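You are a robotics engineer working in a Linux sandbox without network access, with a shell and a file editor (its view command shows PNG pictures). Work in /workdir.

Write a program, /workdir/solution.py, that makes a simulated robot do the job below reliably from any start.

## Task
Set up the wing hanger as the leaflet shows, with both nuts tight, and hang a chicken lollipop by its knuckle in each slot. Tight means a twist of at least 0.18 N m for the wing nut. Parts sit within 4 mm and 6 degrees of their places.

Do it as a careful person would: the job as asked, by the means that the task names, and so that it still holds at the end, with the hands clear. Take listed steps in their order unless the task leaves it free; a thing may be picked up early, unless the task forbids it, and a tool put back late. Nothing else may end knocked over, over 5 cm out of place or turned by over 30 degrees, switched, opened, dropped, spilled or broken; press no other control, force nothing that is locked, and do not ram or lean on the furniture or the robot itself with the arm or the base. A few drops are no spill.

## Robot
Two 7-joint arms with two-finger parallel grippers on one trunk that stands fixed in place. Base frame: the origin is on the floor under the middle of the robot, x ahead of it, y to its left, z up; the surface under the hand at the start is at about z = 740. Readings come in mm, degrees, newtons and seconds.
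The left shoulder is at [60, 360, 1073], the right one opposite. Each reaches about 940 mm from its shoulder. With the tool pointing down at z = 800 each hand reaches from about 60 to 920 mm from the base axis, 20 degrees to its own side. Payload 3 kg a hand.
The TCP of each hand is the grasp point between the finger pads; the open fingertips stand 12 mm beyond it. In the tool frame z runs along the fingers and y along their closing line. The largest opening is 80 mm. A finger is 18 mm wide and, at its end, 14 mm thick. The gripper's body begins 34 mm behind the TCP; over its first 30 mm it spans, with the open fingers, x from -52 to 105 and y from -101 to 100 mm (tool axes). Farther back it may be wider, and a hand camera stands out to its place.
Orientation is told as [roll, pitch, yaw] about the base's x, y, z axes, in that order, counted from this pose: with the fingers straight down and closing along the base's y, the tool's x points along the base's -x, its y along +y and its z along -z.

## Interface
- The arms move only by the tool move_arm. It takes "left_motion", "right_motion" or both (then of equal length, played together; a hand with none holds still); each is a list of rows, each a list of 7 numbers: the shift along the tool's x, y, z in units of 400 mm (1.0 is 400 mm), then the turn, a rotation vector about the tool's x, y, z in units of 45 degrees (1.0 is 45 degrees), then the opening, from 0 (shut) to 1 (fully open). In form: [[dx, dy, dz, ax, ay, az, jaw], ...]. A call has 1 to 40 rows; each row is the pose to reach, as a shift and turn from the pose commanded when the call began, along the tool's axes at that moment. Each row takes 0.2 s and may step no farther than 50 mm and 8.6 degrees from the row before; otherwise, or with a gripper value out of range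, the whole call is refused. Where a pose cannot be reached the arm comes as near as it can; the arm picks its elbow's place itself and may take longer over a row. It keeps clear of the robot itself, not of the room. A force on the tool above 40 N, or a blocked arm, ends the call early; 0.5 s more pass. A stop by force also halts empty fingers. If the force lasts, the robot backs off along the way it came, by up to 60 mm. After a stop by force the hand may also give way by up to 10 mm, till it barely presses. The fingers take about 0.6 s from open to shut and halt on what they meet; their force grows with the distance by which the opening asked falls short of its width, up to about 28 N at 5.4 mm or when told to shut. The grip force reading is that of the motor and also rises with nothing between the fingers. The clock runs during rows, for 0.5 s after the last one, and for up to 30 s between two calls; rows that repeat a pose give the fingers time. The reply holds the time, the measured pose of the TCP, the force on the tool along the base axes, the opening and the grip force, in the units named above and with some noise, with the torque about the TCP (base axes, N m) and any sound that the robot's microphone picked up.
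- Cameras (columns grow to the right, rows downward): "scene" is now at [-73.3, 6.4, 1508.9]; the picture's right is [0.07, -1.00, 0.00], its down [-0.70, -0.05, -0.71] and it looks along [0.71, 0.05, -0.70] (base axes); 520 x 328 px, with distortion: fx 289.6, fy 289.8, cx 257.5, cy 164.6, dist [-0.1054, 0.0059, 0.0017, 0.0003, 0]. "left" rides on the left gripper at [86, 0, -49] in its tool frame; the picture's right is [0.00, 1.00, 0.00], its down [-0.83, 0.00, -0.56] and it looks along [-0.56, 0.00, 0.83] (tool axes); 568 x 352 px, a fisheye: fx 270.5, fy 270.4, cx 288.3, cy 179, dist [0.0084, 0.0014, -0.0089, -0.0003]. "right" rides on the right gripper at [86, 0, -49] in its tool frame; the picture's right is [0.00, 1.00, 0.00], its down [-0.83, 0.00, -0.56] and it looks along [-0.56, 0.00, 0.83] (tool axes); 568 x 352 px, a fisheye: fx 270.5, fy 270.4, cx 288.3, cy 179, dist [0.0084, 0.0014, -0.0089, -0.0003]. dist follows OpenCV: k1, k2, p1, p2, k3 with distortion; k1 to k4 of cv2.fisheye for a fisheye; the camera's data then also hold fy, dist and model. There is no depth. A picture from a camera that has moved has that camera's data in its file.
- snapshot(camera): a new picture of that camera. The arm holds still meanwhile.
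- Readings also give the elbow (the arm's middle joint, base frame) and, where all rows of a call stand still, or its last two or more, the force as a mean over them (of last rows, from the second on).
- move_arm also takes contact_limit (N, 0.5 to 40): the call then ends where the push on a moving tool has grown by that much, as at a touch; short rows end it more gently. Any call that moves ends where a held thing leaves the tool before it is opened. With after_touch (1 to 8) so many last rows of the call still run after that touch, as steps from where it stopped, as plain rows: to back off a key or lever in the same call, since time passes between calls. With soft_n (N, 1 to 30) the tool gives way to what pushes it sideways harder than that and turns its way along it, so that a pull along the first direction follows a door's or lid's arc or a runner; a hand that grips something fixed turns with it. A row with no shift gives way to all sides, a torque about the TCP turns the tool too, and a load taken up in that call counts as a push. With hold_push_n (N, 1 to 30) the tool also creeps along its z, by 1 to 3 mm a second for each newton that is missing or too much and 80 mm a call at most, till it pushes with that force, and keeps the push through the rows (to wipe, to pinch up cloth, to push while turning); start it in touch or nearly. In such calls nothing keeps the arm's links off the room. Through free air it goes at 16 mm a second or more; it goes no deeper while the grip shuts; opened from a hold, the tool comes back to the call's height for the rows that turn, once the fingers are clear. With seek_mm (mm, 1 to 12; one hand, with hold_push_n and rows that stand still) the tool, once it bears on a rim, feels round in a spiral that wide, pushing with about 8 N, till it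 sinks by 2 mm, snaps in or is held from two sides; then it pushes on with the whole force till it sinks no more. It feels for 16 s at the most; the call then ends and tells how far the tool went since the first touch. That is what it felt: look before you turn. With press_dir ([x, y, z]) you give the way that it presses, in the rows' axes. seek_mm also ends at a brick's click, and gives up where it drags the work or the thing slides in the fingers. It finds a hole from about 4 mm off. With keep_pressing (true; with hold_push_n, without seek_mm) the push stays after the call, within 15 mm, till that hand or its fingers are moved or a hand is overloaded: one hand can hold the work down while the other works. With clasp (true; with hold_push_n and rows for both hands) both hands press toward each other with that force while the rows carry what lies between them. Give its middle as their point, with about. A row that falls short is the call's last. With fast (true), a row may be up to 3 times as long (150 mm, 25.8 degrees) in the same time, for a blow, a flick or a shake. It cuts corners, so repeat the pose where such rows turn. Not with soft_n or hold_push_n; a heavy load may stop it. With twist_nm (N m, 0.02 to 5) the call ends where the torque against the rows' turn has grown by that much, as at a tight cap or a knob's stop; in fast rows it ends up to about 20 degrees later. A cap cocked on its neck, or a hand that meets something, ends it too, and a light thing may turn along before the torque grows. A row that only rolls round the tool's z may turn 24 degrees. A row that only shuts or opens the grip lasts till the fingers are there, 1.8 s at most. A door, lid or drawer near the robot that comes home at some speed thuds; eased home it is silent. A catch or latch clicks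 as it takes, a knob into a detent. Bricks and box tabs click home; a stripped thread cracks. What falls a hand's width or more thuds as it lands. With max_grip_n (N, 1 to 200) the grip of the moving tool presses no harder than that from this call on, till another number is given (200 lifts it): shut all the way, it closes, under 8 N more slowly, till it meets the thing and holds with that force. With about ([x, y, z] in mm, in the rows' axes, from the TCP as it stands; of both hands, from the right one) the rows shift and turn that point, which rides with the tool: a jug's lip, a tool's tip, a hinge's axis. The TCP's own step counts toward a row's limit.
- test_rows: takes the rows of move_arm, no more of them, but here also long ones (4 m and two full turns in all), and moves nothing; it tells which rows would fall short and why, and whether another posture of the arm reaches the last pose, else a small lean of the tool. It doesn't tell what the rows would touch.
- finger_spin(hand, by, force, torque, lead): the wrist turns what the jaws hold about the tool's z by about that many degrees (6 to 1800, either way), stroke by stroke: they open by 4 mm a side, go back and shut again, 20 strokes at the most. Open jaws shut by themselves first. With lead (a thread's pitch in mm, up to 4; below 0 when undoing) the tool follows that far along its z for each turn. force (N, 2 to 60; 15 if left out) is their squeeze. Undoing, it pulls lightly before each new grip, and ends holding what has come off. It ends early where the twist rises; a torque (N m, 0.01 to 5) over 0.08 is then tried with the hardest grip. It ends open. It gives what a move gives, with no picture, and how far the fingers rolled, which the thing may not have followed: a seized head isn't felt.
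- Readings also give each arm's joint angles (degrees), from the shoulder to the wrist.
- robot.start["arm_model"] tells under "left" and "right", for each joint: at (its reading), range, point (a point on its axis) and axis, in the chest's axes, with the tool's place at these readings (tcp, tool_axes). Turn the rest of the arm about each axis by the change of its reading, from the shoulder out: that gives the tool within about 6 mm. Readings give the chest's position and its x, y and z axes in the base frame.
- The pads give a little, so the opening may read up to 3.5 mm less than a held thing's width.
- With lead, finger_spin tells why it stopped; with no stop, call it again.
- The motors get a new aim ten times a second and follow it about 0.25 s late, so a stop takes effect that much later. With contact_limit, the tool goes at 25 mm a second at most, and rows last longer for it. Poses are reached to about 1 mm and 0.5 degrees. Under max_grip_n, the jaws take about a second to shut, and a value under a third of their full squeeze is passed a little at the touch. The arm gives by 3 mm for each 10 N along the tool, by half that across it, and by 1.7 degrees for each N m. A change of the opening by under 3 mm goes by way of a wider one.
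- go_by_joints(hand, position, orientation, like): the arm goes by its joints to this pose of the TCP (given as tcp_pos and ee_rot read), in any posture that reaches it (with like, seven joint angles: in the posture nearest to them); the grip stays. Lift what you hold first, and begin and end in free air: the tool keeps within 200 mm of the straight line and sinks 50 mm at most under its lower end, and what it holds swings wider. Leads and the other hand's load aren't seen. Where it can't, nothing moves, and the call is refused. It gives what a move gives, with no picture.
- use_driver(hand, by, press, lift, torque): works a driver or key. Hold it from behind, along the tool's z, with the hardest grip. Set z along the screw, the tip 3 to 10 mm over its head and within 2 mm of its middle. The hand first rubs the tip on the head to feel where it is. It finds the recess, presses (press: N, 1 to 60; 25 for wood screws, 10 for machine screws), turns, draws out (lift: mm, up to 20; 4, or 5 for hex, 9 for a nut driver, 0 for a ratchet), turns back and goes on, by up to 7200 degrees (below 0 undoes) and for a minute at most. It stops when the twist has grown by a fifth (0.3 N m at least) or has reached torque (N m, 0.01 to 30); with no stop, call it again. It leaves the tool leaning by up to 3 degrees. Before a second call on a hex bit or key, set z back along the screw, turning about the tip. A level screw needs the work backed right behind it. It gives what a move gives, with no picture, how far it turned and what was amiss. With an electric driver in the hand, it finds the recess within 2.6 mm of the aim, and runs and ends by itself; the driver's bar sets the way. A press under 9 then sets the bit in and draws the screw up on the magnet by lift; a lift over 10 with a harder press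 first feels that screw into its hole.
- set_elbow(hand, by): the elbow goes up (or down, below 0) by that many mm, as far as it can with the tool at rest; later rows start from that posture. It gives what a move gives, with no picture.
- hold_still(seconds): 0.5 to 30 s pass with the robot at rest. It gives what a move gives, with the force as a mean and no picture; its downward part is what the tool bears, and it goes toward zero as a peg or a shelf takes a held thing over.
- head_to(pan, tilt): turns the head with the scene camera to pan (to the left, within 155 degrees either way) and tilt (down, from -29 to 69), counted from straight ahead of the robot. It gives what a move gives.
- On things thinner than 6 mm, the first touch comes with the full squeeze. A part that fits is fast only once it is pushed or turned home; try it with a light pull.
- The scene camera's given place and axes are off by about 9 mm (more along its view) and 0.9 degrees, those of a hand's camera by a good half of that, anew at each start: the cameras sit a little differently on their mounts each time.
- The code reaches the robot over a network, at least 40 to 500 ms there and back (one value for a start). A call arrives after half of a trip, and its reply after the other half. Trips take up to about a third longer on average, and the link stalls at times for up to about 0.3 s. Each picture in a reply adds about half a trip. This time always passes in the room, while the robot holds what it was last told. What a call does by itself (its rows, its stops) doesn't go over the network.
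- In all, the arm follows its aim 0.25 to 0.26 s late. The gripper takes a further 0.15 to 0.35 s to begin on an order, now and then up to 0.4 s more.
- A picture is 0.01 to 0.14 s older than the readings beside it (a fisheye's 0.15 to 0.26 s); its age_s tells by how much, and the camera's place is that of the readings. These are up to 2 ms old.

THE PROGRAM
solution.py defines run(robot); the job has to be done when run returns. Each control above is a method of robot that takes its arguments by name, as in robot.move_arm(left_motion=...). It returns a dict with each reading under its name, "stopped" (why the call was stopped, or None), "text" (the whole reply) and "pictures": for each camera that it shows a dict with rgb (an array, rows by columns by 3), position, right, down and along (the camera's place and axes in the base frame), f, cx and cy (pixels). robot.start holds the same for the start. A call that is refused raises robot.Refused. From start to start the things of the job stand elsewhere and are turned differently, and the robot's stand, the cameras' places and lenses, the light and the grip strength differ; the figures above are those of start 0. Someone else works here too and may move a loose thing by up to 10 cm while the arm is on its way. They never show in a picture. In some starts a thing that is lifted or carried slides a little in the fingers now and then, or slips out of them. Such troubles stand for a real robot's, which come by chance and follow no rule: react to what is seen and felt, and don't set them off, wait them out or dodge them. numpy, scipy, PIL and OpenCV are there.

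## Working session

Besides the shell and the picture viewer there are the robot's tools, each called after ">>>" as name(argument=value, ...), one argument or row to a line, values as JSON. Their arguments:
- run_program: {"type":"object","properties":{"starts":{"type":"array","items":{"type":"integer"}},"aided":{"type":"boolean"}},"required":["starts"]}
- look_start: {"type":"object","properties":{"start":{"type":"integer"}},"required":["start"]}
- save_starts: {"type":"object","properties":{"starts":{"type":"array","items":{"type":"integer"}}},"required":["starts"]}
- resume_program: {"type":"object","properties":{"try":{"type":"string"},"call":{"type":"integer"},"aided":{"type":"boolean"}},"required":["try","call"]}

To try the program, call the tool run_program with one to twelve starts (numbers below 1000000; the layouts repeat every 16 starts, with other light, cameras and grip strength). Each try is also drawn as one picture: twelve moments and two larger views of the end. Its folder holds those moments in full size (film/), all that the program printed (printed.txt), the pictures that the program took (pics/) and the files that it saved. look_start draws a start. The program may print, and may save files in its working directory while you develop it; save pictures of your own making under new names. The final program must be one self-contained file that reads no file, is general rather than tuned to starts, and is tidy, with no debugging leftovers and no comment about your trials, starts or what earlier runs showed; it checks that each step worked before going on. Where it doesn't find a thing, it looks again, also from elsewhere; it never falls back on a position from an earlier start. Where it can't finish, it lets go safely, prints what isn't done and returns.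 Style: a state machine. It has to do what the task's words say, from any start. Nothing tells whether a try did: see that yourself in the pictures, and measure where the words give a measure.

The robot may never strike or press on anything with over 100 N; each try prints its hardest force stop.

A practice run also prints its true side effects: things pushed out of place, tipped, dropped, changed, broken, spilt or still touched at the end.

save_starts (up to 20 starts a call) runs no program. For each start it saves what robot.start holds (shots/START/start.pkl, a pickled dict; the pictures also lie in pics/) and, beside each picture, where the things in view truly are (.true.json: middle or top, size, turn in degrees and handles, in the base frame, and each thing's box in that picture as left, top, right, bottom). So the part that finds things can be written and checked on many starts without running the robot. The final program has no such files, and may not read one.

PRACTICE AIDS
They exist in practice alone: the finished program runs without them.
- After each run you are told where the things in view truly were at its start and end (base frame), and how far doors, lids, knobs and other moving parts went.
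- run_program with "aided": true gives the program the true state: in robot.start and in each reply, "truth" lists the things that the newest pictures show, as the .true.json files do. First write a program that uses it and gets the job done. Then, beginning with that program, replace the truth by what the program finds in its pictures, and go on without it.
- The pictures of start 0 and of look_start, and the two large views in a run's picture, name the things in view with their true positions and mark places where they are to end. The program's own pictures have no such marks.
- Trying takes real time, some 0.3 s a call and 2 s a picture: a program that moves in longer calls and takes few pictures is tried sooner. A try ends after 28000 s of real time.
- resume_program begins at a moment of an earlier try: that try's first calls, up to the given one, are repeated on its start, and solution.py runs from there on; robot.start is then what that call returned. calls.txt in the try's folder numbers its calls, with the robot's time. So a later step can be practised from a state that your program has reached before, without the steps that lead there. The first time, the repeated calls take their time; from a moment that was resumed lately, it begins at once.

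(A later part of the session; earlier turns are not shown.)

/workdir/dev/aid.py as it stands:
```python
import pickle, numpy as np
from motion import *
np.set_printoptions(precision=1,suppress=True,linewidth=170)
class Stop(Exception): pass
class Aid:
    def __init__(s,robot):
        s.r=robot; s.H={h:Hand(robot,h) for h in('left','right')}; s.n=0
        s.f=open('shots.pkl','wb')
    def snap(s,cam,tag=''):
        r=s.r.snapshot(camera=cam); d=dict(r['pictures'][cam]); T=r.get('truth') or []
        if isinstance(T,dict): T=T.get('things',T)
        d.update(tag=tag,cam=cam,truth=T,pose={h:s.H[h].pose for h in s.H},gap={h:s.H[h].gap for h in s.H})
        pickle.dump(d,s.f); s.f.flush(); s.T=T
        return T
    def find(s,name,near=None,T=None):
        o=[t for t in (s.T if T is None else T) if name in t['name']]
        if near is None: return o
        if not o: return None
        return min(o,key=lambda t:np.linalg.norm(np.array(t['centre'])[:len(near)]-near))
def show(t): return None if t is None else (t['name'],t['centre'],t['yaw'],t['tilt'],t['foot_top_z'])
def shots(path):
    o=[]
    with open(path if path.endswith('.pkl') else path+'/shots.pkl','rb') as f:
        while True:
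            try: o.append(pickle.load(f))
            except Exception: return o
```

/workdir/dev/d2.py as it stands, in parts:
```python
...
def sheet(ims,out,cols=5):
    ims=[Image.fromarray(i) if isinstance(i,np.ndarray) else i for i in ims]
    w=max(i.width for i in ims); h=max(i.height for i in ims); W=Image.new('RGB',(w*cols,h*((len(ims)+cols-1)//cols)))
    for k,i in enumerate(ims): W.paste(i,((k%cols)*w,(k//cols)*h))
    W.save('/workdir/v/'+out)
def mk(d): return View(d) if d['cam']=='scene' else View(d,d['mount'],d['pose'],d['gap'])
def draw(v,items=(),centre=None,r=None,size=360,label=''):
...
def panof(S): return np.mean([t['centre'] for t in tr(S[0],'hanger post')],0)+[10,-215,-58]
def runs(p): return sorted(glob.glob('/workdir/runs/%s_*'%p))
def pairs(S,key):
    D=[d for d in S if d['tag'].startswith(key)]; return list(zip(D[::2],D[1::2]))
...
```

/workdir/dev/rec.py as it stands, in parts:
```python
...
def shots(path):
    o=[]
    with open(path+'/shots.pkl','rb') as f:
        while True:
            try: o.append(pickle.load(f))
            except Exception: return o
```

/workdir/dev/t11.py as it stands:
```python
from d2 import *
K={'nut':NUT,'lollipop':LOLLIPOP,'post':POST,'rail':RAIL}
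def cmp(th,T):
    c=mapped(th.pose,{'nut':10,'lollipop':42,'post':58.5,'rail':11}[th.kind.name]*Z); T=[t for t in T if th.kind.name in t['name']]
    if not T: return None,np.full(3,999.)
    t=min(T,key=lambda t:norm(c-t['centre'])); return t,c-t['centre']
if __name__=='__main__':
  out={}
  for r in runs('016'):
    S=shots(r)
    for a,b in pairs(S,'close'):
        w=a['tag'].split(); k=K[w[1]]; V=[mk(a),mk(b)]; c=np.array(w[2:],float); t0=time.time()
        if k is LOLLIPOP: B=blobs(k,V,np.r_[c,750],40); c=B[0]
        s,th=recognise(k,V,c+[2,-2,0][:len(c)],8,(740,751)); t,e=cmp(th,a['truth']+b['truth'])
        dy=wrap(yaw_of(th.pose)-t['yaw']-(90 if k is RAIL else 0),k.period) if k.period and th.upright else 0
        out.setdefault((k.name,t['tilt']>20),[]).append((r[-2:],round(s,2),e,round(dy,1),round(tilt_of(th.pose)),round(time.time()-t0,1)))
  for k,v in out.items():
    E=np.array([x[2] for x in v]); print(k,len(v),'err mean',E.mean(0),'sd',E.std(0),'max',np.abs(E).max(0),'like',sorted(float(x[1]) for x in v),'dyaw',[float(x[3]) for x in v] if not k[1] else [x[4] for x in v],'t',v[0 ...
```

```bash
cd /workdir; cat src/p3.py src/p4.py
```

```text
from p2 import *


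# ---------------------------------------------------------------------------------------------------- the things

POST_Y, SLOT_YS = 125.0, (69.0, 23.0, -23.0, -69.0)
BOARD_THICKNESS = 10.0


def pan_shape():
    sockets = [row for y, (size, sign) in product((POST_Y, -POST_Y), ((22.5, -1), (15.3, 1)))
               for row in face(rectangle(size, size, y), 32.2, 3.8, sign)]
    return [Edges(prism(rectangle(130, 300), 1.5, 18, 7, sign=1) + sockets)]


def post_shape():
    return [Edges(prism(rectangle(13.7, 13.7), 0, 100, 4, crease=True) + face(circle(3, 8), 117, 9)),
            Cone(3, 102, 3, 116, 7)]


def rail_shape():
    cuts = [-93.0] + [y + side * 5.4 for y in SLOT_YS[::-1] for side in (-1, 1)] + [93.0]
    half = [(21.8, -140)]
    for a, b in zip(cuts[::2], cuts[1::2]):
        half += [(21.8, a), (39.4, a), (44, a + 4.6), (44, b - 4.6), (39.4, b), (21.8, b)]
    half += [(21.8, 140)]
    holes = face(circle(4.3, 8, POST_Y), 4, 9) + face(circle(4.3, 8, -POST_Y), 4, 9)
    return [Placed([Edges(face(half + [(-x, -y) for x, y in half], 4, 6) + holes)], rigid(yaw=90))]


def nut_shape():
    outline = [(7.6, 3), (10.1, 4), (16.3, 10.4), (16.3, 17.3), (14.3, 20.3), (10.3, 20.3), (8, 17.9), (6.5, 10.5)]
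    wing = [Edges([row for row in prism(outline, -1.8, 1.8, 2.2, crease=True) if row[0][0] > 7.3 or row[0][1] > 10.5])]
    foot = [row for row in prism(circle(8, 20), 0, 1, 9, crease=True) if row[0][2] == 0]
    top = [row for row in prism(circle(6.9, 18), 9, 11, 9, crease=True) if row[0][2] == 11 and abs(row[0][1]) > 1.5]
    return [Edges(foot + top + face(circle(3.3, 9), 11, 9)), Cone(8, 0, 6.9, 11, 4),
            Placed(wing, rigid(roll=90)), Placed(wing, rigid(yaw=180, roll=90))]


PAN_SHAPE = pan_shape()
MEAT = Bulb((0, 3, 9, 15, 22, 30, 37, 41), (11.5, 14.9, 17.3, 17.7, 16.8, 13.6, 8.7, 5), 28)
KNUCKLE = Bulb((66.5, 69.5, 75, 80.5, 84), (4.2, 7.5, 9, 7.8, 3.8), 20)
LEAFLET_SHEET = rigid(pitch=-62) @ rigid((150, 0, 0))
LEAFLET_SHAPE = [Placed([Edges(face(rectangle(300, 420), 0, 14, -1))], LEAFLET_SHEET)]


def balls_along(a, b, radius):
    """Overlapping balls (x, y, z, radius) from one point to another."""
    return np.linspace((*a, radius), (*b, radius), 2 + int(norm(np.subtract(b, a)) / (1.2 * radius)))


def balls_at(pose, balls):
    return np.c_[mapped(pose, balls[:, :3]), balls[:, 3]]


PAN_BALLS = np.vstack([balls_along((-60, y, 11), (60, y, 11), 8) for y in (-146, 146)]
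                      + [balls_along((x, -146, 11), (x, 146, 11), 8) for x in (-61, 61)]
                      + [balls_along((0, y, 10), (0, y, 20), 16) for y in (-POST_Y, POST_Y)])
LEAFLET_BALLS = balls_at(LEAFLET_SHEET, np.vstack([balls_along((x, -195, -12), (x, 195, -12), 24)
                                                   for x in range(-140, 141, 28)]))


def lying(tilt, height, middle, spin=0.0):
    """A pose of rest with the thing's axis tilted toward x and its middle over the origin."""
    return rigid((-middle * np.sin(np.radians(tilt)), 0, height), 0, tilt) @ rigid(yaw=spin)


def colour_step(views, rich, pale, weights, share=50):
    """By how much the given share of the rich points at least is more strongly coloured than the pale ones."""
    steps = []
    for view in views:
        a, b = (sample(view.tone, view.project(points))[view.shows(points)] @ weights for points in (rich, pale))
        if len(a) and len(b):
            steps.append(np.percentile(a, 100 - share) - np.median(b))
    return np.mean(steps) if steps else 0.0


def nut_colours(views, pose):
    """A nut is greyer than what it lies on."""
    around = mapped(pose, 9 * Z) + [(x, y, -8) for x, y in circle(27, 16)]
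    metal = mapped(pose, [(0, 0, 3), (0, 0, 7), (11, 0, 9), (-11, 0, 9), (12.5, 0, 15), (-12.5, 0, 15)])
    return 0.2 * np.clip(colour_step(views, around, metal, [0, 1, 1], 75), -1, 0.6)


def lollipop_colours(views, pose):
    """A lollipop has red meat and a pale knuckle, where a drumette is of one colour."""
    meat = mapped(pose, [(x, y, 14) for x, y in circle(8, 8)])
    knuckle = mapped(pose, [(x, y, 76) for x, y in circle(4, 6)])
    return 0.3 * min(colour_step(views, meat, knuckle, [-0.7, 1, 1]), 2.0)


@dataclass(eq=False)
class Kind:
    """What is known of a kind of thing. Its z runs up from its foot; the jaws close on it along its y."""
    name: str
    shape: list
    balls: np.ndarray        # the room that it takes
    rests: list              # the ways it can rest on a level surface, each with the yaws worth trying
    middle: float            # the height of the point that stands out in a picture
    grip: float              # the height of the grasp point
    width: float             # between the jaws
    opening: float           # of the jaws before and after
    period: float            # the turn after which it is the same again; 0 if it is round
    least_score: float       # that counts as seeing it
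    colours: object = None   # what its colours add to the score


POST = Kind("post", post_shape(), balls_along((0, 0, 9), (0, 0, 110), 9),
            [(rigid(), range(0, 90, 15)), (lying(90, 7, 55), range(0, 360, 8))],
            middle=55, grip=88, width=14, opening=36, period=90, least_score=0.25)
RAIL = Kind("rail", rail_shape(),
            np.vstack([balls_along((-x, y, z), (x, y, z), 10)
                       for x, y, z in ((85, -36, 4), (132, -13, 4), (132, 13, 4), (85, 36, 4), (40, 0, 13))]),
            [(rigid(), range(0, 180, 5))],
            middle=4, grip=19.5, width=10, opening=36, period=180, least_score=0.4)
NUT = Kind("nut", nut_shape(), balls_along((-8, 0, 10), (8, 0, 10), 10),
           [(rigid(), range(0, 180, 15))] + [(lying(tilt, height, 9, spin), range(0, 360, 15))
                                             for tilt, height, spin in ((96, 8, 77), (96, 8, 103), (117, 10.5, 90))],
           middle=9, grip=23.5, width=3.5, opening=28, period=180, least_score=0.31, colours=nut_colours)
LOLLIPOP = Kind("lollipop", [MEAT, Cone(4, 43, 4, 66, 8), KNUCKLE],
                np.array([(0, 0, 18, 18), (0, 0, 42, 8), (0, 0, 58, 6), (0, 0, 75, 9)]),
                [(rigid(), [0]), (lying(99, 20.9, 18), range(0, 360, 6))],
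                middle=18, grip=79, width=17, opening=34, period=0, least_score=0.9, colours=lollipop_colours)


@dataclass(eq=False)
class Thing:
    kind: Kind
    pose: np.ndarray
    score: float = 0.0

    @property
    def middle(self):
        return mapped(self.pose, self.kind.middle * Z)

    @property
    def upright(self):
        return tilt_of(self.pose) < 25

    @property
    def balls(self):
        return balls_at(self.pose, self.kind.balls)

    @property
    def bottom(self):
        return (self.balls[:, 2] - self.balls[:, 3]).min()

    def seen_from(self, frame):
        return Thing(self.kind, inverse(frame) @ self.pose, self.score)

    def carried_by(self, frame):
        return Thing(self.kind, frame @ self.pose, self.score)


# ---------------------------------------------------------------------------------------------------- finding

def find_pan(view, centre, span):
    """The pose of the dark oblong within span of the centre that best matches the pan, or None."""
    light = np.log(cv2.GaussianBlur(view.rgb, (0, 0), 1).mean(2, dtype=np.float32) + 8)
    places = grid(span, 10) + centre + 10 * Z
    inside = grid(40, 20) * [1, 3, 0]
    sides = [np.linspace(a, b, 7) for a, b in (((-85, -130, 0), (-85, 130, 0)), ((90, -130, 0), (90, 130, 0)),
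                                               ((-50, 170, 0), (50, 170, 0)), ((-50, -170, 0), (50, -170, 0)))]
    best, pose = 0.3, None
    for yaw in range(-90, 90, 6):
        dark, *around = (sample(light, view.project(places[:, None] + mapped(rigid(yaw=yaw), points))).mean(1)
                         for points in (inside, *sides))
        contrast = (np.min(around, 0) + np.mean(around, 0)) / 2 - dark
        if contrast.max() > best:
            best, pose = contrast.max(), rigid(places[contrast.argmax()] - 10 * Z, yaw)
    return None if pose is None else fit(PAN_SHAPE, [view], pose, [15, 15, 0, 0, 0, 5])[0]


def sweep(shape, views, poses, shifts, blur):
    """Each of the poses at the shift that suits it best, with its likeness; the best come first."""
    found = []
    for pose in poses:
        scores = likeness(shape, views, pose, shifts, blur)
        found.append((scores.max(), rigid(shifts[scores.argmax()]) @ pose))
    return sorted(found, key=lambda guess: -guess[0])


def blobs(kind, views, centre, span):
    """Places around the centre where something of a nut's or a lollipop's size stands out in all views."""
    step, window, least = (1.5, 31, 0.15) if kind is NUT else (3.0, 41, 0.3)
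    points = grid(span + 40, step) + centre + (kind.middle - 4) * Z
    points = points.reshape(round(np.sqrt(len(points))), -1, 3)
    maps = []
    for view in views:
        rgb = sample(view.rgb, view.project(points))
        odd = tone_of(rgb) - tone_of(cv2.medianBlur(rgb, window))
        salience = np.minimum(norm(odd, axis=2), 1.0) if kind is NUT else odd[..., 1]
        maps.append(cv2.GaussianBlur(salience * view.shows(points), (0, 0), 3.5))
    salience = np.min(maps, 0)
    peaks = (salience == cv2.dilate(salience, np.ones((13, 13)))) & (salience > least)
    peaks &= np.abs(points - centre)[..., :2].max(2) <= span
    return points[peaks][np.argsort(-salience[peaks])]


def outlines(kind, view, centre, span):
    """Places around the centre where the edges in the view suggest a post or the rail."""
    best = [sweep(kind.shape, [view], [rigid(tile, yaw) @ rest for rest, yaws in kind.rests for yaw in yaws],
                  grid(35, 5), 2.5)[0] for tile in grid(span + 34, 70) + centre]
    return [Thing(kind, pose).middle for _, pose in sorted(best, key=lambda guess: -guess[0])[:6]]


def refine(thing, views, spread=4.0):
    """The thing, fitted to the views and scored."""
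    kind = thing.kind
    lean = 6.0 if kind is RAIL or not thing.upright else 0.0
    pose, _ = fit(kind.shape, views, thing.pose, [spread] * 3 + [lean, lean, 8], pivot=rigid(thing.middle))
    return Thing(kind, pose, likeness(kind.shape, views, pose)[0] + (kind.colours(views, pose) if kind.colours else 0))


def recognise(kind, views, point, board):
    """The thing of this kind that best matches the views near the point, resting on the board or on the table."""
    step, guesses = 2.0 if kind is NUT else 3.0, []
    for (rest, yaws), height in product(kind.rests, (board + 1, board - BOARD_THICKNESS)):
        poses = [rigid((*point[:2], height), yaw) @ rest for yaw in yaws]
        guesses += sweep(kind.shape, views, poses, grid(4 * step, step), step / 2)[:2]
    guesses.sort(key=lambda guess: -guess[0])
    return max((refine(Thing(kind, pose), views) for _, pose in guesses[:4]), key=lambda thing: thing.score)


def detect(kind, views, centre, span, taken):
    """The things of this kind within span of a centre on the board's level, but not inside the taken balls."""
    points = blobs(kind, views, centre, span) if kind.colours else outlines(kind, views[0], centre, span)
    points = [point for point in points if (norm(taken[:, :3] - point, axis=1) > taken[:, 3] + 3).all()]
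    things = []
    for thing in sorted((recognise(kind, views, point, centre[2]) for point in points[:10]), key=lambda t: -t.score):
        resting = -BOARD_THICKNESS - 10 < thing.bottom - centre[2] < 12
        if thing.score > kind.least_score and resting and not any(overlap(thing, other) for other in things):
            things.append(thing)
    return things


def overlap(one, other):
    """Whether two things take much the same room, and so are one."""
    a, b = one.balls, other.balls
    return bool((cdist(a[:, :3], b[:, :3]) < 0.65 * (a[:, 3:] + b[:, 3])).any())
from p3 import *


# ---------------------------------------------------------------------------------------------------- the arms

OPEN = 80.0
WRIST_BACK, WRIST_ASIDE, ARM_LENGTH = 207.0, 88.0, 715.0
HALF_TURN = 179.0


class Setback(Exception):
    """A step did not go as planned."""


class Hand:
    """One arm with its gripper and camera. aim is the commanded pose, load the thing that it holds."""

    def __init__(self, robot, side):
        self.robot, self.side, self.reply = robot, side, robot.start
        self.sign = 1 if side == "left" else -1
        first_joint = np.array(robot.start["arm_model"][side]["point"][0])
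        self.shoulder = robot.start["chest position"] + first_joint @ np.array(robot.start["chest axes"])
        self.rest_pose = at(self.shoulder + [280, 20 * self.sign, -43])
        self.aim = self.rest_pose
        self.aim, self.jaw = self.pose, OPEN
        self.mount = np.zeros(6)
        self.load = None

    def reading(self, name):
        return np.array(self.reply[f"{self.side}_{name}"])

    @property
    def pose(self):
        turn = rigid(self.reading("tcp_pos"), *self.reading("ee_rot")[::-1])
        return tool_pose(turn @ DOWN, self.aim[3])

    @property
    def gap(self):
        return float(self.reading("finger_gap"))

    def slack(self, pose):
        """By how much the arm could stretch beyond the pose."""
        along = tool_frame(pose)[:3, 2]
        arm = pose[:3] - WRIST_BACK * along - self.shoulder
        return ARM_LENGTH - np.hypot(arm @ along, norm(np.cross(arm, along)) - WRIST_ASIDE)

    def easy_yaw(self, point):
        """The yaw at which the wrist is in the middle of its range."""
        return bearing(point[:3] - self.shoulder) - 45 * self.sign

    def reaches(self, pose):
        return self.slack(pose) > 8 and abs(pose[3] - self.easy_yaw(pose)) < 152

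    def drawn_in(self, pose):
        """The pose, moved toward the shoulder till it is well within reach."""
        while self.slack(pose) < 20 and apart(pose, self.shoulder) > 100:
            pose = moved(pose, 5 * heading(bearing(self.shoulder - pose[:3])))
        return pose

    def rows(self, poses, jaws):
        base = inverse(tool_frame(self.aim))
        steps = [base @ tool_frame(pose) for pose in poses]
        return [[*step[:3, 3] / 400, *Rotation.from_matrix(step[:3, :3]).as_rotvec(degrees=True) / 45, jaw / OPEN]
                for step, jaw in zip(steps, jaws)]

    def send(self, poses, jaws, **options):
        """Plays the poses; False if the robot ended that early."""
        while poses:
            within = np.abs(np.array(poses[:40])[:, 3:] - self.aim[3:]).sum(1) < HALF_TURN + 0.5
            count = len(within) if within.all() else within.argmin()
            rows = self.rows(poses[:count], jaws)
            self.reply = self.robot.move_arm(**{f"{self.side}_motion": rows}, **options)
            self.aim, self.jaw = poses[count - 1], jaws[count - 1]
            if self.reply["stopped"] or "out of reach" in self.reply["text"]:
                self.aim = self.pose
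                return False
            poses, jaws = poses[count:], jaws[count:]
        return True

    def path(self, stops, pace=40.0, turn=8.0):
        poses, last = [], self.aim
        for stop in stops:
            count = int(np.ceil(max(1, norm((stop - last)[:3]) / pace, norm((stop - last)[3:]) / turn)))
            poses += list(np.linspace(last, stop, count + 1)[1:])
            last = stop
        return poses

    def try_move(self, *stops, jaw=None, pace=40.0, turn=8.0, rest=0, **options):
        poses = self.path(stops, pace, turn)
        poses += [poses[-1] if poses else self.aim] * rest
        return self.send(poses, [self.jaw if jaw is None else jaw] * len(poses), **options)

    def move(self, *stops, **options):
        if not self.try_move(*stops, **options):
            raise Setback(f"the {self.side} arm stopped: {self.reply['stopped'] or 'out of reach'}")

    def grip(self, jaw, **options):
        self.send([self.aim] * 2, [jaw] * 2, **options)

    def settle(self, pose, tolerance=0.3, pace=20.0):
        """Goes to the pose and takes out the error with which the arm gets there."""
        for _ in range(4):
            self.move(self.aim + pose - self.pose, pace=pace, rest=1)
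            if apart(pose, self.pose) < tolerance and abs(pose[2] - self.pose[2]) < 1:
                break

    def look(self):
        picture = self.robot.snapshot(camera=self.side)["pictures"][self.side]
        return View(picture, self.mount, self.pose, self.gap)
```

```bash
cd /workdir; cat dev/rec.py dev/collect.py solution.py; cat dev/d2.py; ls dev runs
```

```text
"""Dev-only: records pictures with truth, logs calls."""
import pickle, numpy as np
np.set_printoptions(precision=1,suppress=True,linewidth=200)
class Rec:
    def __init__(s,robot,save=True):
        s._r=robot; s.start=robot.start; s.Refused=robot.Refused; s.f=open('shots.pkl','wb') if save else None; s.tag=''; s.job=None; s.n=0; s.calls=0; s.truth=robot.start.get('truth') or []; s.last=robot.start
    def __getattr__(s,name):
        f=getattr(s._r,name)
        def g(**k):
            r=f(**k); s.calls+=1
            if name=='test_rows': return r
            if 'time' in r: s.last=r
            if name=='snapshot':
                cam=k['camera']; d=dict(r['pictures'][cam]); T=r.get('truth') or []
                if isinstance(T,dict): T=T.get('things',T)
                s.truth=T; d.update(tag=s.tag,cam=cam,truth=T,call=s.calls,time=s.last['time'])
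                if cam!='scene':
                    H=s.job.hands[cam]; d.update(pose=H.pose,gap=H.gap,mount=H.mount.copy())
                if s.f: pickle.dump(d,s.f); s.f.flush()
                s.n+=1
            elif name=='move_arm':
                h='left' if 'left_motion' in k else 'right'
                known=('stops so far','time','left_','right_','chest','head pan','left joints','right joints')
                ex=[l for l in r['text'].split('\n') if l and not l.startswith(known)]
                ex=[e.replace('the force on the tool changed by as much as was asked','TOUCH').replace('the commanded pose','cmd')[:200 if 'stopped in' not in e else 60] for e in ex]
                if ex: print(f"   [{s.calls}] {r['time']:.0f}s",h[0],r[h+'_tcp_pos'],r[h+'_ee_rot'],'F',r[h+'_ft_force'],'T',r[h+'_ft_torque'],'gap',r[h+'_finger_gap'],'>>',ex)
            return r
        return g
def shots(path):
    o=[]
    with open(path+'/shots.pkl','rb') as f:
        while True:
            try: o.append(pickle.load(f))
            except Exception: return o
import sys; sys.path[:0]=['/workdir/src']
from p4 import *
from rec import Rec
CAL=[(-40,30,240,0,0,0),(-40,-20,165,20,0,22),(-10,80,160,75,10,0),(-20,60,150,0,20,0),(-100,40,150,0,-22,0),(-40,120,165,-20,0,-22),(0,120,165,-85,-5,0)]
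ZONES={'right':[(-150,-230),(-150,-440),(70,-440),(70,-230)],'left':[(-170,60),(-170,310),(20,310)]}
class J: pass
def go(H,p,z=None):
    z=max(H.aim[2],p[2],915) if z is None else z
    H.move(level(H.aim,z),level(H.aim,z),level(p,z),level(p,z),p,rest=2)
def run(robot):
    robot=Rec(robot); j=J(); robot.job=j; j.hands={h:Hand(robot,h) for h in('left','right')}
    for H in j.hands.values(): H.move(H.rest_pose)
    robot.head_to(pan=0,tilt=48); H.move(rest=2); robot.tag='scene'
    pan=find_pan(View(robot.snapshot(camera='scene')['pictures']['scene']),np.array([650,0,750.]),330); T0=robot.truth
    P=np.mean([t['centre'] for t in T0 if 'post' in t['name']],0)+[10,-215,-58]
    print('scene',pan[:3,3]-P)
    for h in('right','left'):
        H=j.hands[h]; g=H.sign; V=[]; robot.tag='cal'
        for k,v in enumerate(CAL):
            H.move(H.drawn_in(at(pan[:3,3]+[v[0],g*v[1],v[2]],g*v[3],v[4],g*v[5])),rest=2); V.append(H.look())
            if k==0 and h=='right': pan=find_pan(V[0],pan[:3,3],80); print('first',pan[:3,3]-P)
        pan,c=fit(PAN_SHAPE,V,pan,[20,20,10,0,0,5,10,10,10,1,1,1],(16,12,8,5,3,2,2,1.5)); H.mount=c[6:]
        print(h,pan[:3,3]-P,yaw_of(pan),H.mount,[round(likeness(PAN_SHAPE,[v],pan)[0],2) for v in V]); del V
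        seen={}
        for z in ZONES[h]:
            robot.tag='zone %d %d'%z
            for dy in(45,-45):
                go(H,H.drawn_in(at((pan[0,3]+z[0]-20,pan[1,3]+z[1]+dy,945),0,10 if z[0]<0 else 0))); H.look()
                for t in robot.truth: seen[tuple(t['centre'])]=t
        n=0
        for t in seen.values():
            c=np.array(t['centre'],float); nm=t['name']
            if h=='left' and any(k in nm for k in('nut','rail','post')) or h=='right' and 'lolli' in nm and (t['tilt']>20 or n<2):
                n+=t['tilt']<20; robot.tag='close %s %d %d'%(nm.split()[-1],*c[:2])
                for dy in(40,-40):
                    z=max(t['foot_top_z'][1]+65,860 if 'nut' in nm else 900)
                    go(H,H.drawn_in(at((c[0]-15,c[1]+dy,z))),z=None if dy>0 else z); H.look()
        go(H,H.rest_pose)
import sys, traceback; sys.path.insert(0,'/workdir/dev')
import collect as m
def run(robot):
    out=sys.stdout; sys.stdout=open('log.txt','w',buffering=1)
    try: m.run(robot)
    except Exception: traceback.print_exc(file=sys.stdout); print('CRASH',file=out)
    sys.stdout=out
import sys,glob,time,pickle,os; sys.path[:0]=['/workdir/src','/workdir/dev']
from p4 import *
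from rec import shots
from PIL import Image, ImageDraw
np.set_printoptions(precision=1,suppress=True,linewidth=200)
def sheet(ims,out,cols=5):
    ims=[Image.fromarray(i) if isinstance(i,np.ndarray) else i for i in ims]
    w=max(i.width for i in ims); h=max(i.height for i in ims); W=Image.new('RGB',(w*cols,h*((len(ims)+cols-1)//cols)))
    for k,i in enumerate(ims): W.paste(i,((k%cols)*w,(k//cols)*h))
    W.save('/workdir/v/'+out)
def mk(d): return View(d) if d['cam']=='scene' else View(d,d['mount'],d['pose'],d['gap'])
def draw(v,items=(),centre=None,r=None,size=360,label=''):
    if centre is None: M=np.array([[-1.,0,v.size[0]-1],[0,-1,v.size[1]-1]])*size/360; wh=tuple((v.size*size/360).astype(int))
    else:
        u=v.project(np.array(centre[:3],float)); k=size/2/(r*v.focal[0]/np.linalg.norm(np.array(centre[:3])-v.eye))
        M=np.array([[-k,0,size/2+u[0]*k],[0,-k,size/2+u[1]*k]]); wh=(size,size)
    if not v.fisheye: M=-M; M[:,2]+=wh
    im=Image.fromarray(cv2.warpAffine(np.clip(v.rgb*1.25,0,255).astype(np.uint8),M,wh,flags=cv2.INTER_CUBIC)); D=ImageDraw.Draw(im)
    for (shape,pose),col in zip(items,[(0,255,0),(255,0,255),(0,255,255),(0,0,255)]*19):
        if pose is None: continue
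        p,uv,n,s=contour(shape,v,pose)
        for q in uv@M[:,:2].T+M[:,2]: D.ellipse([q[0]-.7,q[1]-.7,q[0]+.7,q[1]+.7],fill=col)
    D.text((2,2),label,fill=(255,255,0)); return im
def tr(d,name,near=None):
    o=[t for t in d['truth'] if name in t['name']]
    if near is None: return o
    return min(o,key=lambda t:np.linalg.norm(np.array(t['centre'])[:len(near)]-near)) if o else None
def panof(S): return np.mean([t['centre'] for t in tr(S[0],'hanger post')],0)+[10,-215,-58]
def runs(p): return sorted(glob.glob('/workdir/runs/%s_*'%p))
def pairs(S,key):
    D=[d for d in S if d['tag'].startswith(key)]; return list(zip(D[::2],D[1::2]))
def scatter(pts,label,size=400):
    im=Image.new('RGB',(size,size),'white'); D=ImageDraw.Draw(im); X=np.array([p[:2] for p in pts],float); lo,hi=X.min(0),X.max(0)
    f=lambda p:(30+(p[0]-lo[0])/(hi[0]-lo[0])*(size-45),size-25-(p[1]-lo[1])/(hi[1]-lo[1])*(size-45))
    for k in range(6):
        v=lo+(hi-lo)*k/5; x,y=f(v); D.line([x,15,x,size-20],fill='#eee'); D.line([25,y,size,y],fill='#eee'); D.text((x-10,size-15),'%.2f'%v[0],fill='black'); D.text((0,y-5),'%.2f'%v[1],fill='black')
    for p in pts: x,y=f(p); D.ellipse([x-2,y-2,x+2,y+2],fill=p[2])
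    D.text((40,2),label,fill='black'); return im
dev:
__pycache__
aid.py
aided1.py
collect.py
crop.py
d2.py
dbg.py
mock0.py
motion.py
probe.py
rec.py
shapes.py
simcal.py
t1.py
t10.py
t11.py
t12.py
t13.py
t14.py
t15.py
t16.py
t2.py
t3.py
t4.py
t5.py
t6.py
t7.py
t8.py
t9.py
vision.py

runs:
002_start1
003_start0
004_start0
005_start0
006_start0
007_start0
008_start0
009_start0
009_start13
009_start4
010_start0
010_start13
010_start4
011_start1
011_start3
011_start6
011_start7
012_start1
012_start3
012_start6
013_start0
013_start11
013_start14
013_start4
013_start7
013_start8
013_start9
014_start11
014_start4
015_start16
015_start18
015_start19
015_start21
015_start25
015_start26
015_start30
015_start31
016_start16
016_start18
016_start19
016_start21
016_start25
016_start26
016_start30
016_start31
```

```bash
cd /workdir; cat dev/aided1.py; cat dev/t13.py; cat dev/mock0.py
```

```text
from aid import *
SG={'left':1,'right':-1}
PARK={h:at((340,380*SG[h],1030)) for h in SG}
CAL=[(-40,30,210,0,0,0),(-40,-20,135,20,0,22),(-10,80,130,75,10,0),(-20,60,120,0,20,0),(-100,40,120,0,-22,0),(-40,120,135,-20,0,-22),(0,120,135,-85,-5,0)]
def pull(h,p,m=15):
    p=p.copy(); d=SHOULDER[h]-p[:3]; d[2]=0; d/=np.linalg.norm(d)
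    while slack(h,p)<m: p[:3]+=5*d
    return p
class Job(Aid):
    def chk(s,h,ok,tag=''):
        if not ok: s.H[h].log('FAIL '+tag); s.snap(h,'fail'); s.snap('scene','fail'); raise Stop
    def trans(s,h,p,z=None,rest=2,**k):
        H=s.H[h]; z=max(H.aim[2],p[2]) if z is None else z
        st=[]
        if z>H.aim[2]+1: st+=[level(H.aim,z)]*2
        st+=[level(p,z)]
        if z>p[2]+1: st+=[level(p,z),p]
        s.chk(h,H.move(*st,rest=rest,**k),'trans')
    def use(s,h):
        o='left' if h=='right' else 'right'
        if np.linalg.norm(s.H[o].aim[:3]-PARK[o][:3])>5: s.trans(o,PARK[o],rest=0)
        return s.H[h]
    def start(s):
        for h in SG: s.trans(h,PARK[h],rest=0)
        s.H['left'].reply=s.r.head_to(pan=0,tilt=48); s.H['left'].move(rest=2)
        s.snap('scene','survey'); s.T0=s.T; s.pan=np.mean([t['centre'] for t in s.find('hanger post')],0)+[10,-215,-42]; s.pyaw=0
    def calib(s,h):
        H=s.use(h); g=SG[h]
        for v in CAL:
            p=pull(h,at((s.pan[0]+v[0],s.pan[1]+g*v[1],782+v[2]),g*v[3],v[4],g*v[5]))
            s.chk(h,H.move(p,rest=2,jaw=80)); s.snap(h,'cal')
        H.move(at((H.aim[0]-40,H.aim[1],960)))
    def look(s,h,name,c,pose,tag):
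        s.trans(h,pose,z=max(pose[2],s.H[h].aim[2],900)); s.snap(h,tag); t=s.find(name,c[:2])
        if t is None or np.linalg.norm(np.array(t['centre'][:2])-c[:2])>2:
            print('MOVED?',name,c,show(t))
        return t
    def sockets(s):
        s.snap('scene','pan'); t=s.find('drip pan')
        if t:
            t=t[0]; c=np.array(t['centre'],float)
            if np.linalg.norm(c-s.pan)>0.5 or t['yaw']!=-90: print('PAN',show(t))
            s.pan=c; s.pyaw=wrap(t['yaw']+90,180)
        P=[np.array(t['centre']) for t in s.find('hanger post') if abs(t['centre'][2]-812)<2 and abs(t['centre'][1]-s.pan[1])<150]
        if len(P)==2:
            P.sort(key=lambda p:p[1]); d=P[1]-P[0]; c=(P[0]+P[1])/2; yw=np.degrees(np.arctan2(-d[0],d[1]))
            if np.linalg.norm(c[:2]-s.pan[:2])>.4 or abs(yw-s.pyaw)>.1: print('PAN by posts',c,yw)
            s.pan[:2]=c[:2]; s.pyaw=yw
        return [s.pan+g*125*heading(s.pyaw+90) for g in(1,-1)]
    def inhand(s,h,name,tag):
        s.snap(h,tag); H=s.H[h]; t=s.find(name,H.pose[:3]-[0,0,20])
        if t is None: print(tag,'not seen'); return np.zeros(3)
        d=np.array(t['centre'])-H.pose[:3]; print(f"{H.reply['time']:.0f}s",tag,'off',d,'yaw',t['yaw'],'tilt',t['tilt'],'gap',H.gap,'F',H.force); return d
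    def post(s,which):
        S=s.sockets()[which]; S[2]=842
        s.snap('scene'); ps=[t for t in s.find('hanger post',T=s.T0)]; ps.sort(key=lambda t:t['centre'][0])
        c=np.array(ps[1-which]['centre'],float); c[2]=838
        for pitch,h in [(p,h) for p in(0,-12,-20,-26) for h in('left','right')]:
            if min(slack(h,at(c,0,pitch)),slack(h,at(S,0,pitch)),slack(h,up(at(S,0,pitch),60)))>8: break
        print('post',which,h,pitch); H=s.use(h); g=at(c,0,pitch)
        t=s.look(h,'hanger post',c,pull(h,g+[-30,0,110,0,0,0]),'post far'); H.move(up(g,60),jaw=45,rest=2); s.snap(h,'post near')
        t=s.find('hanger post',c[:2]); g[:2]=t['centre'][:2]
        s.chk(h,H.settle(g,pace=20)); H.grip(0); H.move(rest=1); H.log('gripped'); s.inhand(h,'hanger post','post gripped')
        s.chk(h,H.move(up(g,25),up(g,60),pace=15,rest=2),'lift'); s.inhand(h,'hanger post','post lifted')
        p=at(S,s.pyaw,pitch); s.chk(h,H.move(level(p,898),level(p,880),rest=2,pace=30),'carry')
        d=s.inhand(h,'hanger post','post over')
        if np.hypot(*d[:2])>1.2: p[:2]-=d[:2]
        H.settle(level(p,876)); s.snap(h,'post over2'); H.move(level(p,830),pace=5,contact_limit=6); H.log('seated')
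        H.grip(35); H.move(up(H.aim,70),rest=2); s.snap(h,'post done'); print(show(s.find('hanger post',S[:2])))
    def rail(s):
        s.sockets(); h='left' if s.pan[1]>-10 else 'right'; H=s.use(h)
        t=s.find('slotted rail',T=s.T0)[0]; c=np.array(t['centre'],float); yaw=-90*SG[h]
        t=s.look(h,'slotted rail',c,at((c[0]-10,c[1],960)),'rail far')
        c=np.array(t['centre'],float); yaw=yaw+wrap(t['yaw']-yaw,180); g=at((*c[:2],769.5),yaw)
        H.move(level(g,900),jaw=45,rest=2); s.snap(h,'rail mid')
        H.move(level(g,830),jaw=45,rest=2); s.snap(h,'rail near'); t=s.find('slotted rail')[0]; print(show(t)); g[:2]=t['centre'][:2]; g[3]=yaw+wrap(t['yaw']-yaw,180)
        s.chk(h,H.settle(g,pace=20)); H.grip(0); H.move(rest=1); H.log('gripped'); s.inhand(h,'slotted rail','rail gripped')
        s.chk(h,H.move(up(g,25),level(g,900),pace=15,rest=2),'lift'); s.inhand(h,'slotted rail','rail lifted')
        s.sockets(); P=[np.array(t['centre']) for t in s.find('hanger post')]; print('posts',P)
        p=at((*s.pan[:2],900),-90*SG[h]+s.pyaw); s.chk(h,H.move(p,pace=25,rest=2),'carry'); d=s.inhand(h,'slotted rail','rail over')
        if np.hypot(*d[:2])>1.2: p[:2]-=d[:2]
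        H.settle(level(p,893)); s.snap(h,'rail over2'); H.move(level(p,865),pace=5,contact_limit=6); H.log('seated')
        H.grip(35); H.move(up(H.aim,70),rest=2); s.snap(h,'rail done'); print(show(s.find('slotted rail')[0]))
    def picknut(s,h,c):
        H=s.use(h)
        t=s.look(h,'wing nut',c,at((c[0]-10,c[1],880)),'nut far'); c=np.array(t['centre'],float); yaw=wrap(t['yaw'],180)
        g=at((*c[:2],c[2]+13.5),yaw); H.move(up(g,50),jaw=30,rest=2); s.snap(h,'nut near'); t=s.find('wing nut',c[:2])
        if np.linalg.norm(np.array(t['centre'])-c)>1: print('MOVED',show(t)); return s.picknut(h,np.array(t['centre'],float))
        s.chk(h,H.settle(g,pace=15)); H.grip(0); H.move(rest=1); H.log('gripped'); s.inhand(h,'wing nut','nut gripped')
        s.chk(h,H.move(up(g,40),pace=20,rest=2),'lift'); s.inhand(h,'wing nut','nut lifted')
    def nut(s,which,c):
        S=s.sockets()[which]; h='left' if which==0 or slack('left',at((*S[:2],890)))>15 else 'right'
        if slack(h,at(c))<15:
            s.picknut('left',c); H=s.H['left']; c=np.array([s.pan[0]-150,s.pan[1]-20,760]); s.trans('left',at((*c[:2],780)),z=820)
            H.move(level(H.aim,768),pace=4,contact_limit=3); H.log('put'); H.grip(30); H.move(up(H.aim,80))
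        s.picknut(h,c); H=s.H[h]
        p=at((*S[:2],915),0); s.trans(h,p,z=920); d=s.inhand(h,'wing nut','nut over')
        t=s.find('hanger post',S[:2]); print(show(t))
        if np.hypot(*d[:2])>1.3: p[:2]-=d[:2]
        H.settle(level(p,899)); s.snap(h,'nut over2'); H.move(level(p,880),pace=3,contact_limit=3); H.log('touch')
        if which==0:
            for i in range(3):
                H.call('finger_spin',by=1440,lead=1,torque=0.25); s.inhand(h,'wing nut','spun')
                if 'twist' in H.reply['text'] or 'tight' in H.reply['text']: break
        else:
            y0=90+SG[h]*-20
            for i in range(20):
                a=H.aim.copy(); b=a.copy(); b[3]=y0-180 if i else -90; b[2]=max(884,b[2]-0.5)
                if i==0: y0=90
                ok=H.move(b,turn=23,twist_nm=0.1); H.log('stroke %d'%i)
                if not ok: break
                if i<2: s.inhand(h,'wing nut','stroke')
                b2=b.copy(); b2[3]=y0
                H.grip(44); H.move(b2,turn=23,rest=1)
                if i<3 or i%4==0:
                    t=None; s.snap(h,'nut open'); t=s.find('wing nut',S[:2]); print(show(t))
                    if t: b2[2]=max(t['centre'][2]+13.5,884); H.move(b2)
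                H.grip(0)
            for k in range(16):
                H.move(H.aim+[0,0,0,-2,0,0],rest=2); H.log('tighten')
                if abs(H.torque[2])>0.36: break
            H.grip(44)
        H.move(up(H.aim,50)); H.move(at((*S[:2],940)),rest=2); s.snap(h,'nut done'); print(show(s.find('wing nut',S[:2]))); s.sockets()
    def hang(s):
        slots=[(1,69),(1,23),(1,-23),(1,-69),(-1,69),(-1,23),(-1,-23),(-1,-69)]
        for side,y in slots:
            s.sockets(); ex,ey=heading(s.pyaw),heading(s.pyaw+90)
            L=[t for t in s.find('chicken lollipop') if t['tilt']<20 and t['centre'][2]<810]
            def P(x,z,yaw,pitch): c=s.pan+side*x*ex+y*ey; return at((*c[:2],z),s.pyaw+yaw,pitch)
            plan=None
            for pitch in(0,-12,-22):
                for h in('right','left'):
                    for t in sorted(L,key=lambda t:-t['centre'][1]):
                        c=np.array(t['centre'],float); g=at((*c[:2],c[2]+37),0,pitch)
                        if plan is None and min(slack(h,g),slack(h,P(68,877,0,pitch)),slack(h,P(26,870,0,pitch)))>8: plan=(h,pitch,c,g)
            print('slot',side,y,plan)
            if plan is None: continue
            h,pitch,c,g=plan; H=s.use(h)
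            t=s.look(h,'chicken lollipop',c,pull(h,g+[-10,0,80,0,0,0]),'lol near'); c=np.array(t['centre'],float)
            g[:3]=c+[0,0,37]
            oth=[np.array(t['centre'][:2])-c[:2] for t in L]; oth=[o for o in oth if np.linalg.norm(o)>20]
            def room(yw): return min([np.linalg.norm(o-k*heading(yw+90)[:2]) for o in oth for k in(-40,-20,20,40)]+[40])-abs(yw)*.05
            g[3]=max(range(-75,76,15),key=room) if pitch==0 else 0
            H.move(up(g,40),jaw=36); s.chk(h,H.settle(g,pace=15,tol=.6)); H.grip(0); H.move(rest=1); H.log('gripped'); s.inhand(h,'chicken lollipop','lol gripped')
            s.chk(h,H.move(level(g,930),pace=20,rest=2),'lift'); s.inhand(h,'chicken lollipop','lol lifted')
            q=P(72,930,0,pitch)
            if side>0: s.chk(h,H.move(level(H.aim,970),level(q,970),level(q,970),level(q,885),pace=30,rest=2),'carry')
            else:
                w=q-np.r_[ey*(y+170),0,0,0]
                s.chk(h,H.move(w,w,q,level(q,885),pace=30,rest=2),'carry')
            d=s.inhand(h,'chicken lollipop','lol before'); o=np.zeros(6)
            if np.hypot(*d[:2])>1.3: o[:2]=-d[:2]
            H.settle(P(56,877,0,pitch)+o); s.snap(h,'lol entry')
            H.move(P(27,877,0,pitch)+o,pace=5,contact_limit=3); H.log('slid'); s.snap(h,'lol in')
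            H.move(level(H.aim,862),pace=3,contact_limit=2.5); H.log('lowered')
            H.grip(27); H.move(up(H.aim,25),pace=15); H.move(up(H.aim,50),rest=2); s.snap(h,'lol done'); print(show(s.find('chicken lollipop',H.aim[:2])))
def lying(j):
    h='left'; H=j.use(h); t=[t for t in j.find('wing nut',T=j.T0) if t['tilt']>20][0]
    a=90 if abs(t['yaw'])>150 else 180
    spot=np.array([j.pan[0]-150,j.pan[1]+270,750.]); 
    if a==180: spot[1]+=15
    for k,(t1,t2,g) in enumerate([(0,58,200),(15,52,200),(0,58,10),(15,52,10),(22,48,200),(8,55,200)]):
        c=np.array(t['centre'],float); a=a+wrap(t['yaw']+90-a,180); yaw=wrap(a-180-50)+50; z0=740 if c[2]<752 else 750
        print('--- variant',t1,t2,g,show(t),'a',a)
        p=at(c+4*heading(a),yaw,-t1); p[:3]+=heading(a)*t1*0.05
        j.trans(h,level(p,z0+110),jaw=48); j.snap(h,'lying far'); H.move(level(p,z0+70),rest=2); j.snap(h,'lying near')
        t=j.find('wing nut',c[:2]); 
        if np.linalg.norm(np.array(t['centre'])-c)>2: print('MOVED',show(t)); continue
        H.settle(level(p,z0+21)); H.move(level(H.aim,z0+8),pace=3,contact_limit=2.5); H.move(rest=2); H.log('down')
        H.grip(0,max_grip_n=g); H.move(rest=3); H.log('grip'); j.snap(h,'lying gripped'); print(show(j.find('wing nut',c[:2])))
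        ok=H.move(level(H.aim,z0+60),pace=15,rest=2); j.inhand(h,'wing nut','lying lifted')
        if H.gap<20:
            H.grip(48,max_grip_n=200); H.move(level(H.aim,850),rest=2); j.snap(h,'lost'); t=j.find('wing nut',c[:2]); print('LOST',show(t))
        else:
            q=at(spot,90,t2); H.move(level(H.aim,850),at((*spot[:2],850),90,0),level(q,820),level(q,790),rest=2); j.inhand(h,'wing nut','lying turned')
            H.move(level(q,760),pace=3,contact_limit=2.5); H.log('placed'); j.snap(h,'lying placed'); print(show(j.find('wing nut',spot[:2])))
            H.move(up(H.aim,.7)); H.grip(44,max_grip_n=200); H.move(rest=3); H.move(level(H.aim,830),at((*spot[:2],850),90,0),rest=2); j.snap(h,'lying done'); t=j.find('wing nut',spot[:2]); print('RESULT',show(t)); a=-90 if t['tilt']>20 else a
            if t['tilt']>20: a=90
        if t['tilt']<20:
            c=np.array(t['centre'],float); yaw=90+wrap(t['yaw']+90-90,180); p=at(c+[0,0,7],yaw,35); H.move(level(p,820),jaw=48); H.settle(p,pace=15); H.grip(0); H.move(level(p,820),pace=20)
            p=at((*spot[:2],820),0,-35); H.move(p,level(p,780)); H.move(level(p,760),pace=3,contact_limit=2.5); H.grip(48); H.move(rest=3); H.move(level(H.aim,820),at((*spot[:2],850)),rest=2)
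            j.snap(h,'laid'); t=j.find('wing nut',spot[:2]); print('laid',show(t)); a=0
            if t['tilt']<20: return
def run(robot):
    j=Job(robot)
    try:
        j.start()
        if any(t['tilt']>20 for t in j.find('wing nut',T=j.T0)): return lying(j)
        j.calib('right'); j.calib('left'); j.post(1); j.post(0); j.rail()
        N=[t for t in j.find('wing nut',T=j.T0) if t['tilt']<20]; N.sort(key=lambda t:t['centre'][1])
        for w,t in zip((1,0),N): j.nut(w,np.array(t['centre'],float))
        j.hang()
        for h in SG: j.trans(h,PARK[h])
        j.snap('scene','end')
    except Stop: pass
from t11 import *
for r in runs('016')[int(sys.argv[1])::2]:
    S=shots(r); P=panof(S); ALL={}
    for d in S:
        for t in d['truth']: ALL[tuple(t['centre'])]=t
    ALL=list(ALL.values()); best={}; FP=[]; tt={}
    for n,(a,b) in enumerate(pairs(S,'zone')):
        z=np.array(a['tag'].split()[1:],float); V=[mk(a),mk(b)]; c=P+[*z,0]
        for k in [[LOLLIPOP,RAIL,POST,NUT],[LOLLIPOP],[LOLLIPOP,NUT],[LOLLIPOP],[RAIL,POST,NUT],[NUT,POST,RAIL],[POST,NUT]][n]:
            t0=time.time(); F=detect(k,V,c,170,balls_at(rigid(P),PAN_BALLS)); tt[k.name]=round(time.time()-t0,1)
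            for th in F:
                t,e=cmp(th,ALL)
                if norm(e)<8 and th.upright==(t['tilt']<20): best.setdefault(tuple(t['centre']),[]).append(round(float(th.score),2))
                else: FP.append((k.name,n,round(float(th.score),2),(th.middle-[*P[:2],0]).round().tolist(),int(tilt_of(th.pose)),int(norm(e))))
    print(r[-2:],tt if r[-2:]=='16' else '',*[(k,[best.get(tuple(t['centre'])) for t in ALL if k in t['name']]) for k in('nut','post','rail')],'lol',[float(max(best.get(tuple(t['centre']),[0]))) for t in ALL if 'lol' in t['name']])
    if FP: print('   FP',FP)
import sys,pickle,json,os; sys.path[:0]=['/workdir/src','/workdir/dev']
from p1 import *
from aid import shots
class Mock:
    class Refused(Exception): pass
    def __init__(s):
        s.start=pickle.load(open('/workdir/shots/8/start.pkl','rb')); s.S=shots('/workdir/runs/013_start8'); s.r=dict(s.start); s.cal=[d for d in s.S if d['tag']=='cal']; s.k={'right':0,'left':0}
    def move_arm(s,**k):
        h='left' if 'left_motion' in k else 'right'; rows=np.array(k[h+'_motion']); assert 1<=len(rows)<=40
        F=tool_frame(at(s.r[h+'_tcp_pos'],*s.r[h+'_ee_rot'][::-1])); L=F
        for r in rows:
            G=F@nudge(np.r_[r[:3]*400,r[3:6]*45]); D=inverse(L)@G; L=G
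            rv=Rotation.from_matrix(D[:3,:3]).as_rotvec(degrees=True); assert norm(D[:3,3])<=50 and (norm(rv)<=8.6 or norm(rv[:2])<.01 and norm(rv)<=24),(D,rv)
        p=tool_pose(G,0); s.r=dict(s.r); s.r[h+'_tcp_pos']=list(p[:3]); s.r[h+'_ee_rot']=list(p[3:][::-1]); s.r['text']=''; s.r['time']+=.5+.2*len(rows); return s.r
    def head_to(s,**k): return s.r
    def snapshot(s,camera):
        if camera=='scene': d=s.S[0]
        else: d=[d for d in s.cal if d['cam']==camera][s.k[camera]%7]; s.k[camera]+=1
        return {'pictures':{camera:d},'truth':s.S[0]['truth']}
if __name__=='__main__':
    os.chdir('/tmp'); import collect; m=Mock(); collect.run(m); print(m.r['time'],m.k)
```

View /workdir/start0/pics/000_scene.png

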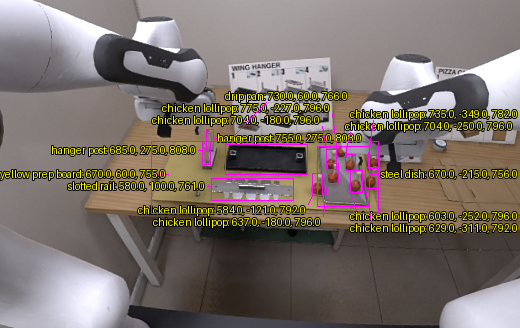

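```bash
cd /workdir/dev; cat t11.py; cat > t17.py <<'E'
from d2 import *
ims=[]
for r in runs('016')[:4]:
    S=shots(r); P=panof(S)
    Z_=pairs(S,'zone'); a,b=Z_[5]
    c=P+[-10,215,50]
    for d in (a,):
        ims.append(draw(mk(d),[],c,130,330,d['tag']))
    a,b=Z_[6]; ims.append(draw(mk(a),[],c,130,330,a['tag']))
    C=pairs(S,'close post'); ims.append(draw(mk(C[0][0]),[],c,130,330,C[0][0]['tag']))
    print([ (t['name'],t['centre'],t['size'],t['yaw']) for t in S[0]['truth'] if 'holder' in t['name'] or 'stand' in t['name']], set(t['name'] for d in S for t in d['truth']))
sheet(ims,'a.png',3)
E
python3 t17.py | cut -c1-600
```

```text
from d2 import *
K={'nut':NUT,'lollipop':LOLLIPOP,'post':POST,'rail':RAIL}
def cmp(th,T):
    c=mapped(th.pose,{'nut':10,'lollipop':42,'post':58.5,'rail':11}[th.kind.name]*Z); T=[t for t in T if th.kind.name in t['name']]
    if not T: return None,np.full(3,999.)
    t=min(T,key=lambda t:norm(c-t['centre'])); return t,c-t['centre']
if __name__=='__main__':
  out={}
  for r in runs('016'):
    S=shots(r)
    for a,b in pairs(S,'close'):
        w=a['tag'].split(); k=K[w[1]]; V=[mk(a),mk(b)]; c=np.array(w[2:],float); t0=time.time()
        if k is LOLLIPOP: B=blobs(k,V,np.r_[c,750],40); c=B[0]
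        s,th=recognise(k,V,c+[2,-2,0][:len(c)],8,(740,751)); t,e=cmp(th,a['truth']+b['truth'])
        dy=wrap(yaw_of(th.pose)-t['yaw']-(90 if k is RAIL else 0),k.period) if k.period and th.upright else 0
        out.setdefault((k.name,t['tilt']>20),[]).append((r[-2:],round(s,2),e,round(dy,1),round(tilt_of(th.pose)),round(time.time()-t0,1)))
  for k,v in out.items():
    E=np.array([x[2] for x in v]); print(k,len(v),'err mean',E.mean(0),'sd',E.std(0),'max',np.abs(E).max(0),'like',sorted(float(x[1]) for x in v),'dyaw',[float(x[3]) for x in v] if not k[1] else [x[4] for x in v],'t',v[0][5])
[] {'leaflet', 'brown drumette', 'yellow drumette', 'chicken lollipop', 'oblong dish', 'drip pan', 'wing nut', 'steel dish', 'yellow prep board', 'slotted rail', 'hanger post'}
[] {'leaflet', 'brown drumette', 'yellow drumette', 'chicken lollipop', 'oblong dish', 'drip pan', 'wing nut', 'steel dish', 'yellow prep board', 'slotted rail', 'hanger post'}
[] {'leaflet', 'brown drumette', 'yellow drumette', 'chicken lollipop', 'oblong dish', 'drip pan', 'wing nut', 'steel dish', 'yellow prep board', 'slotted rail', 'hanger post'}
[] {'leaflet', 'yellow drumette', 'brown drumette', 'chicken lollipop', 'oblong dish', 'drip pan', 'wing nut', 'steel dish', 'yellow prep board', 'slotted rail', 'hanger post'}
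```

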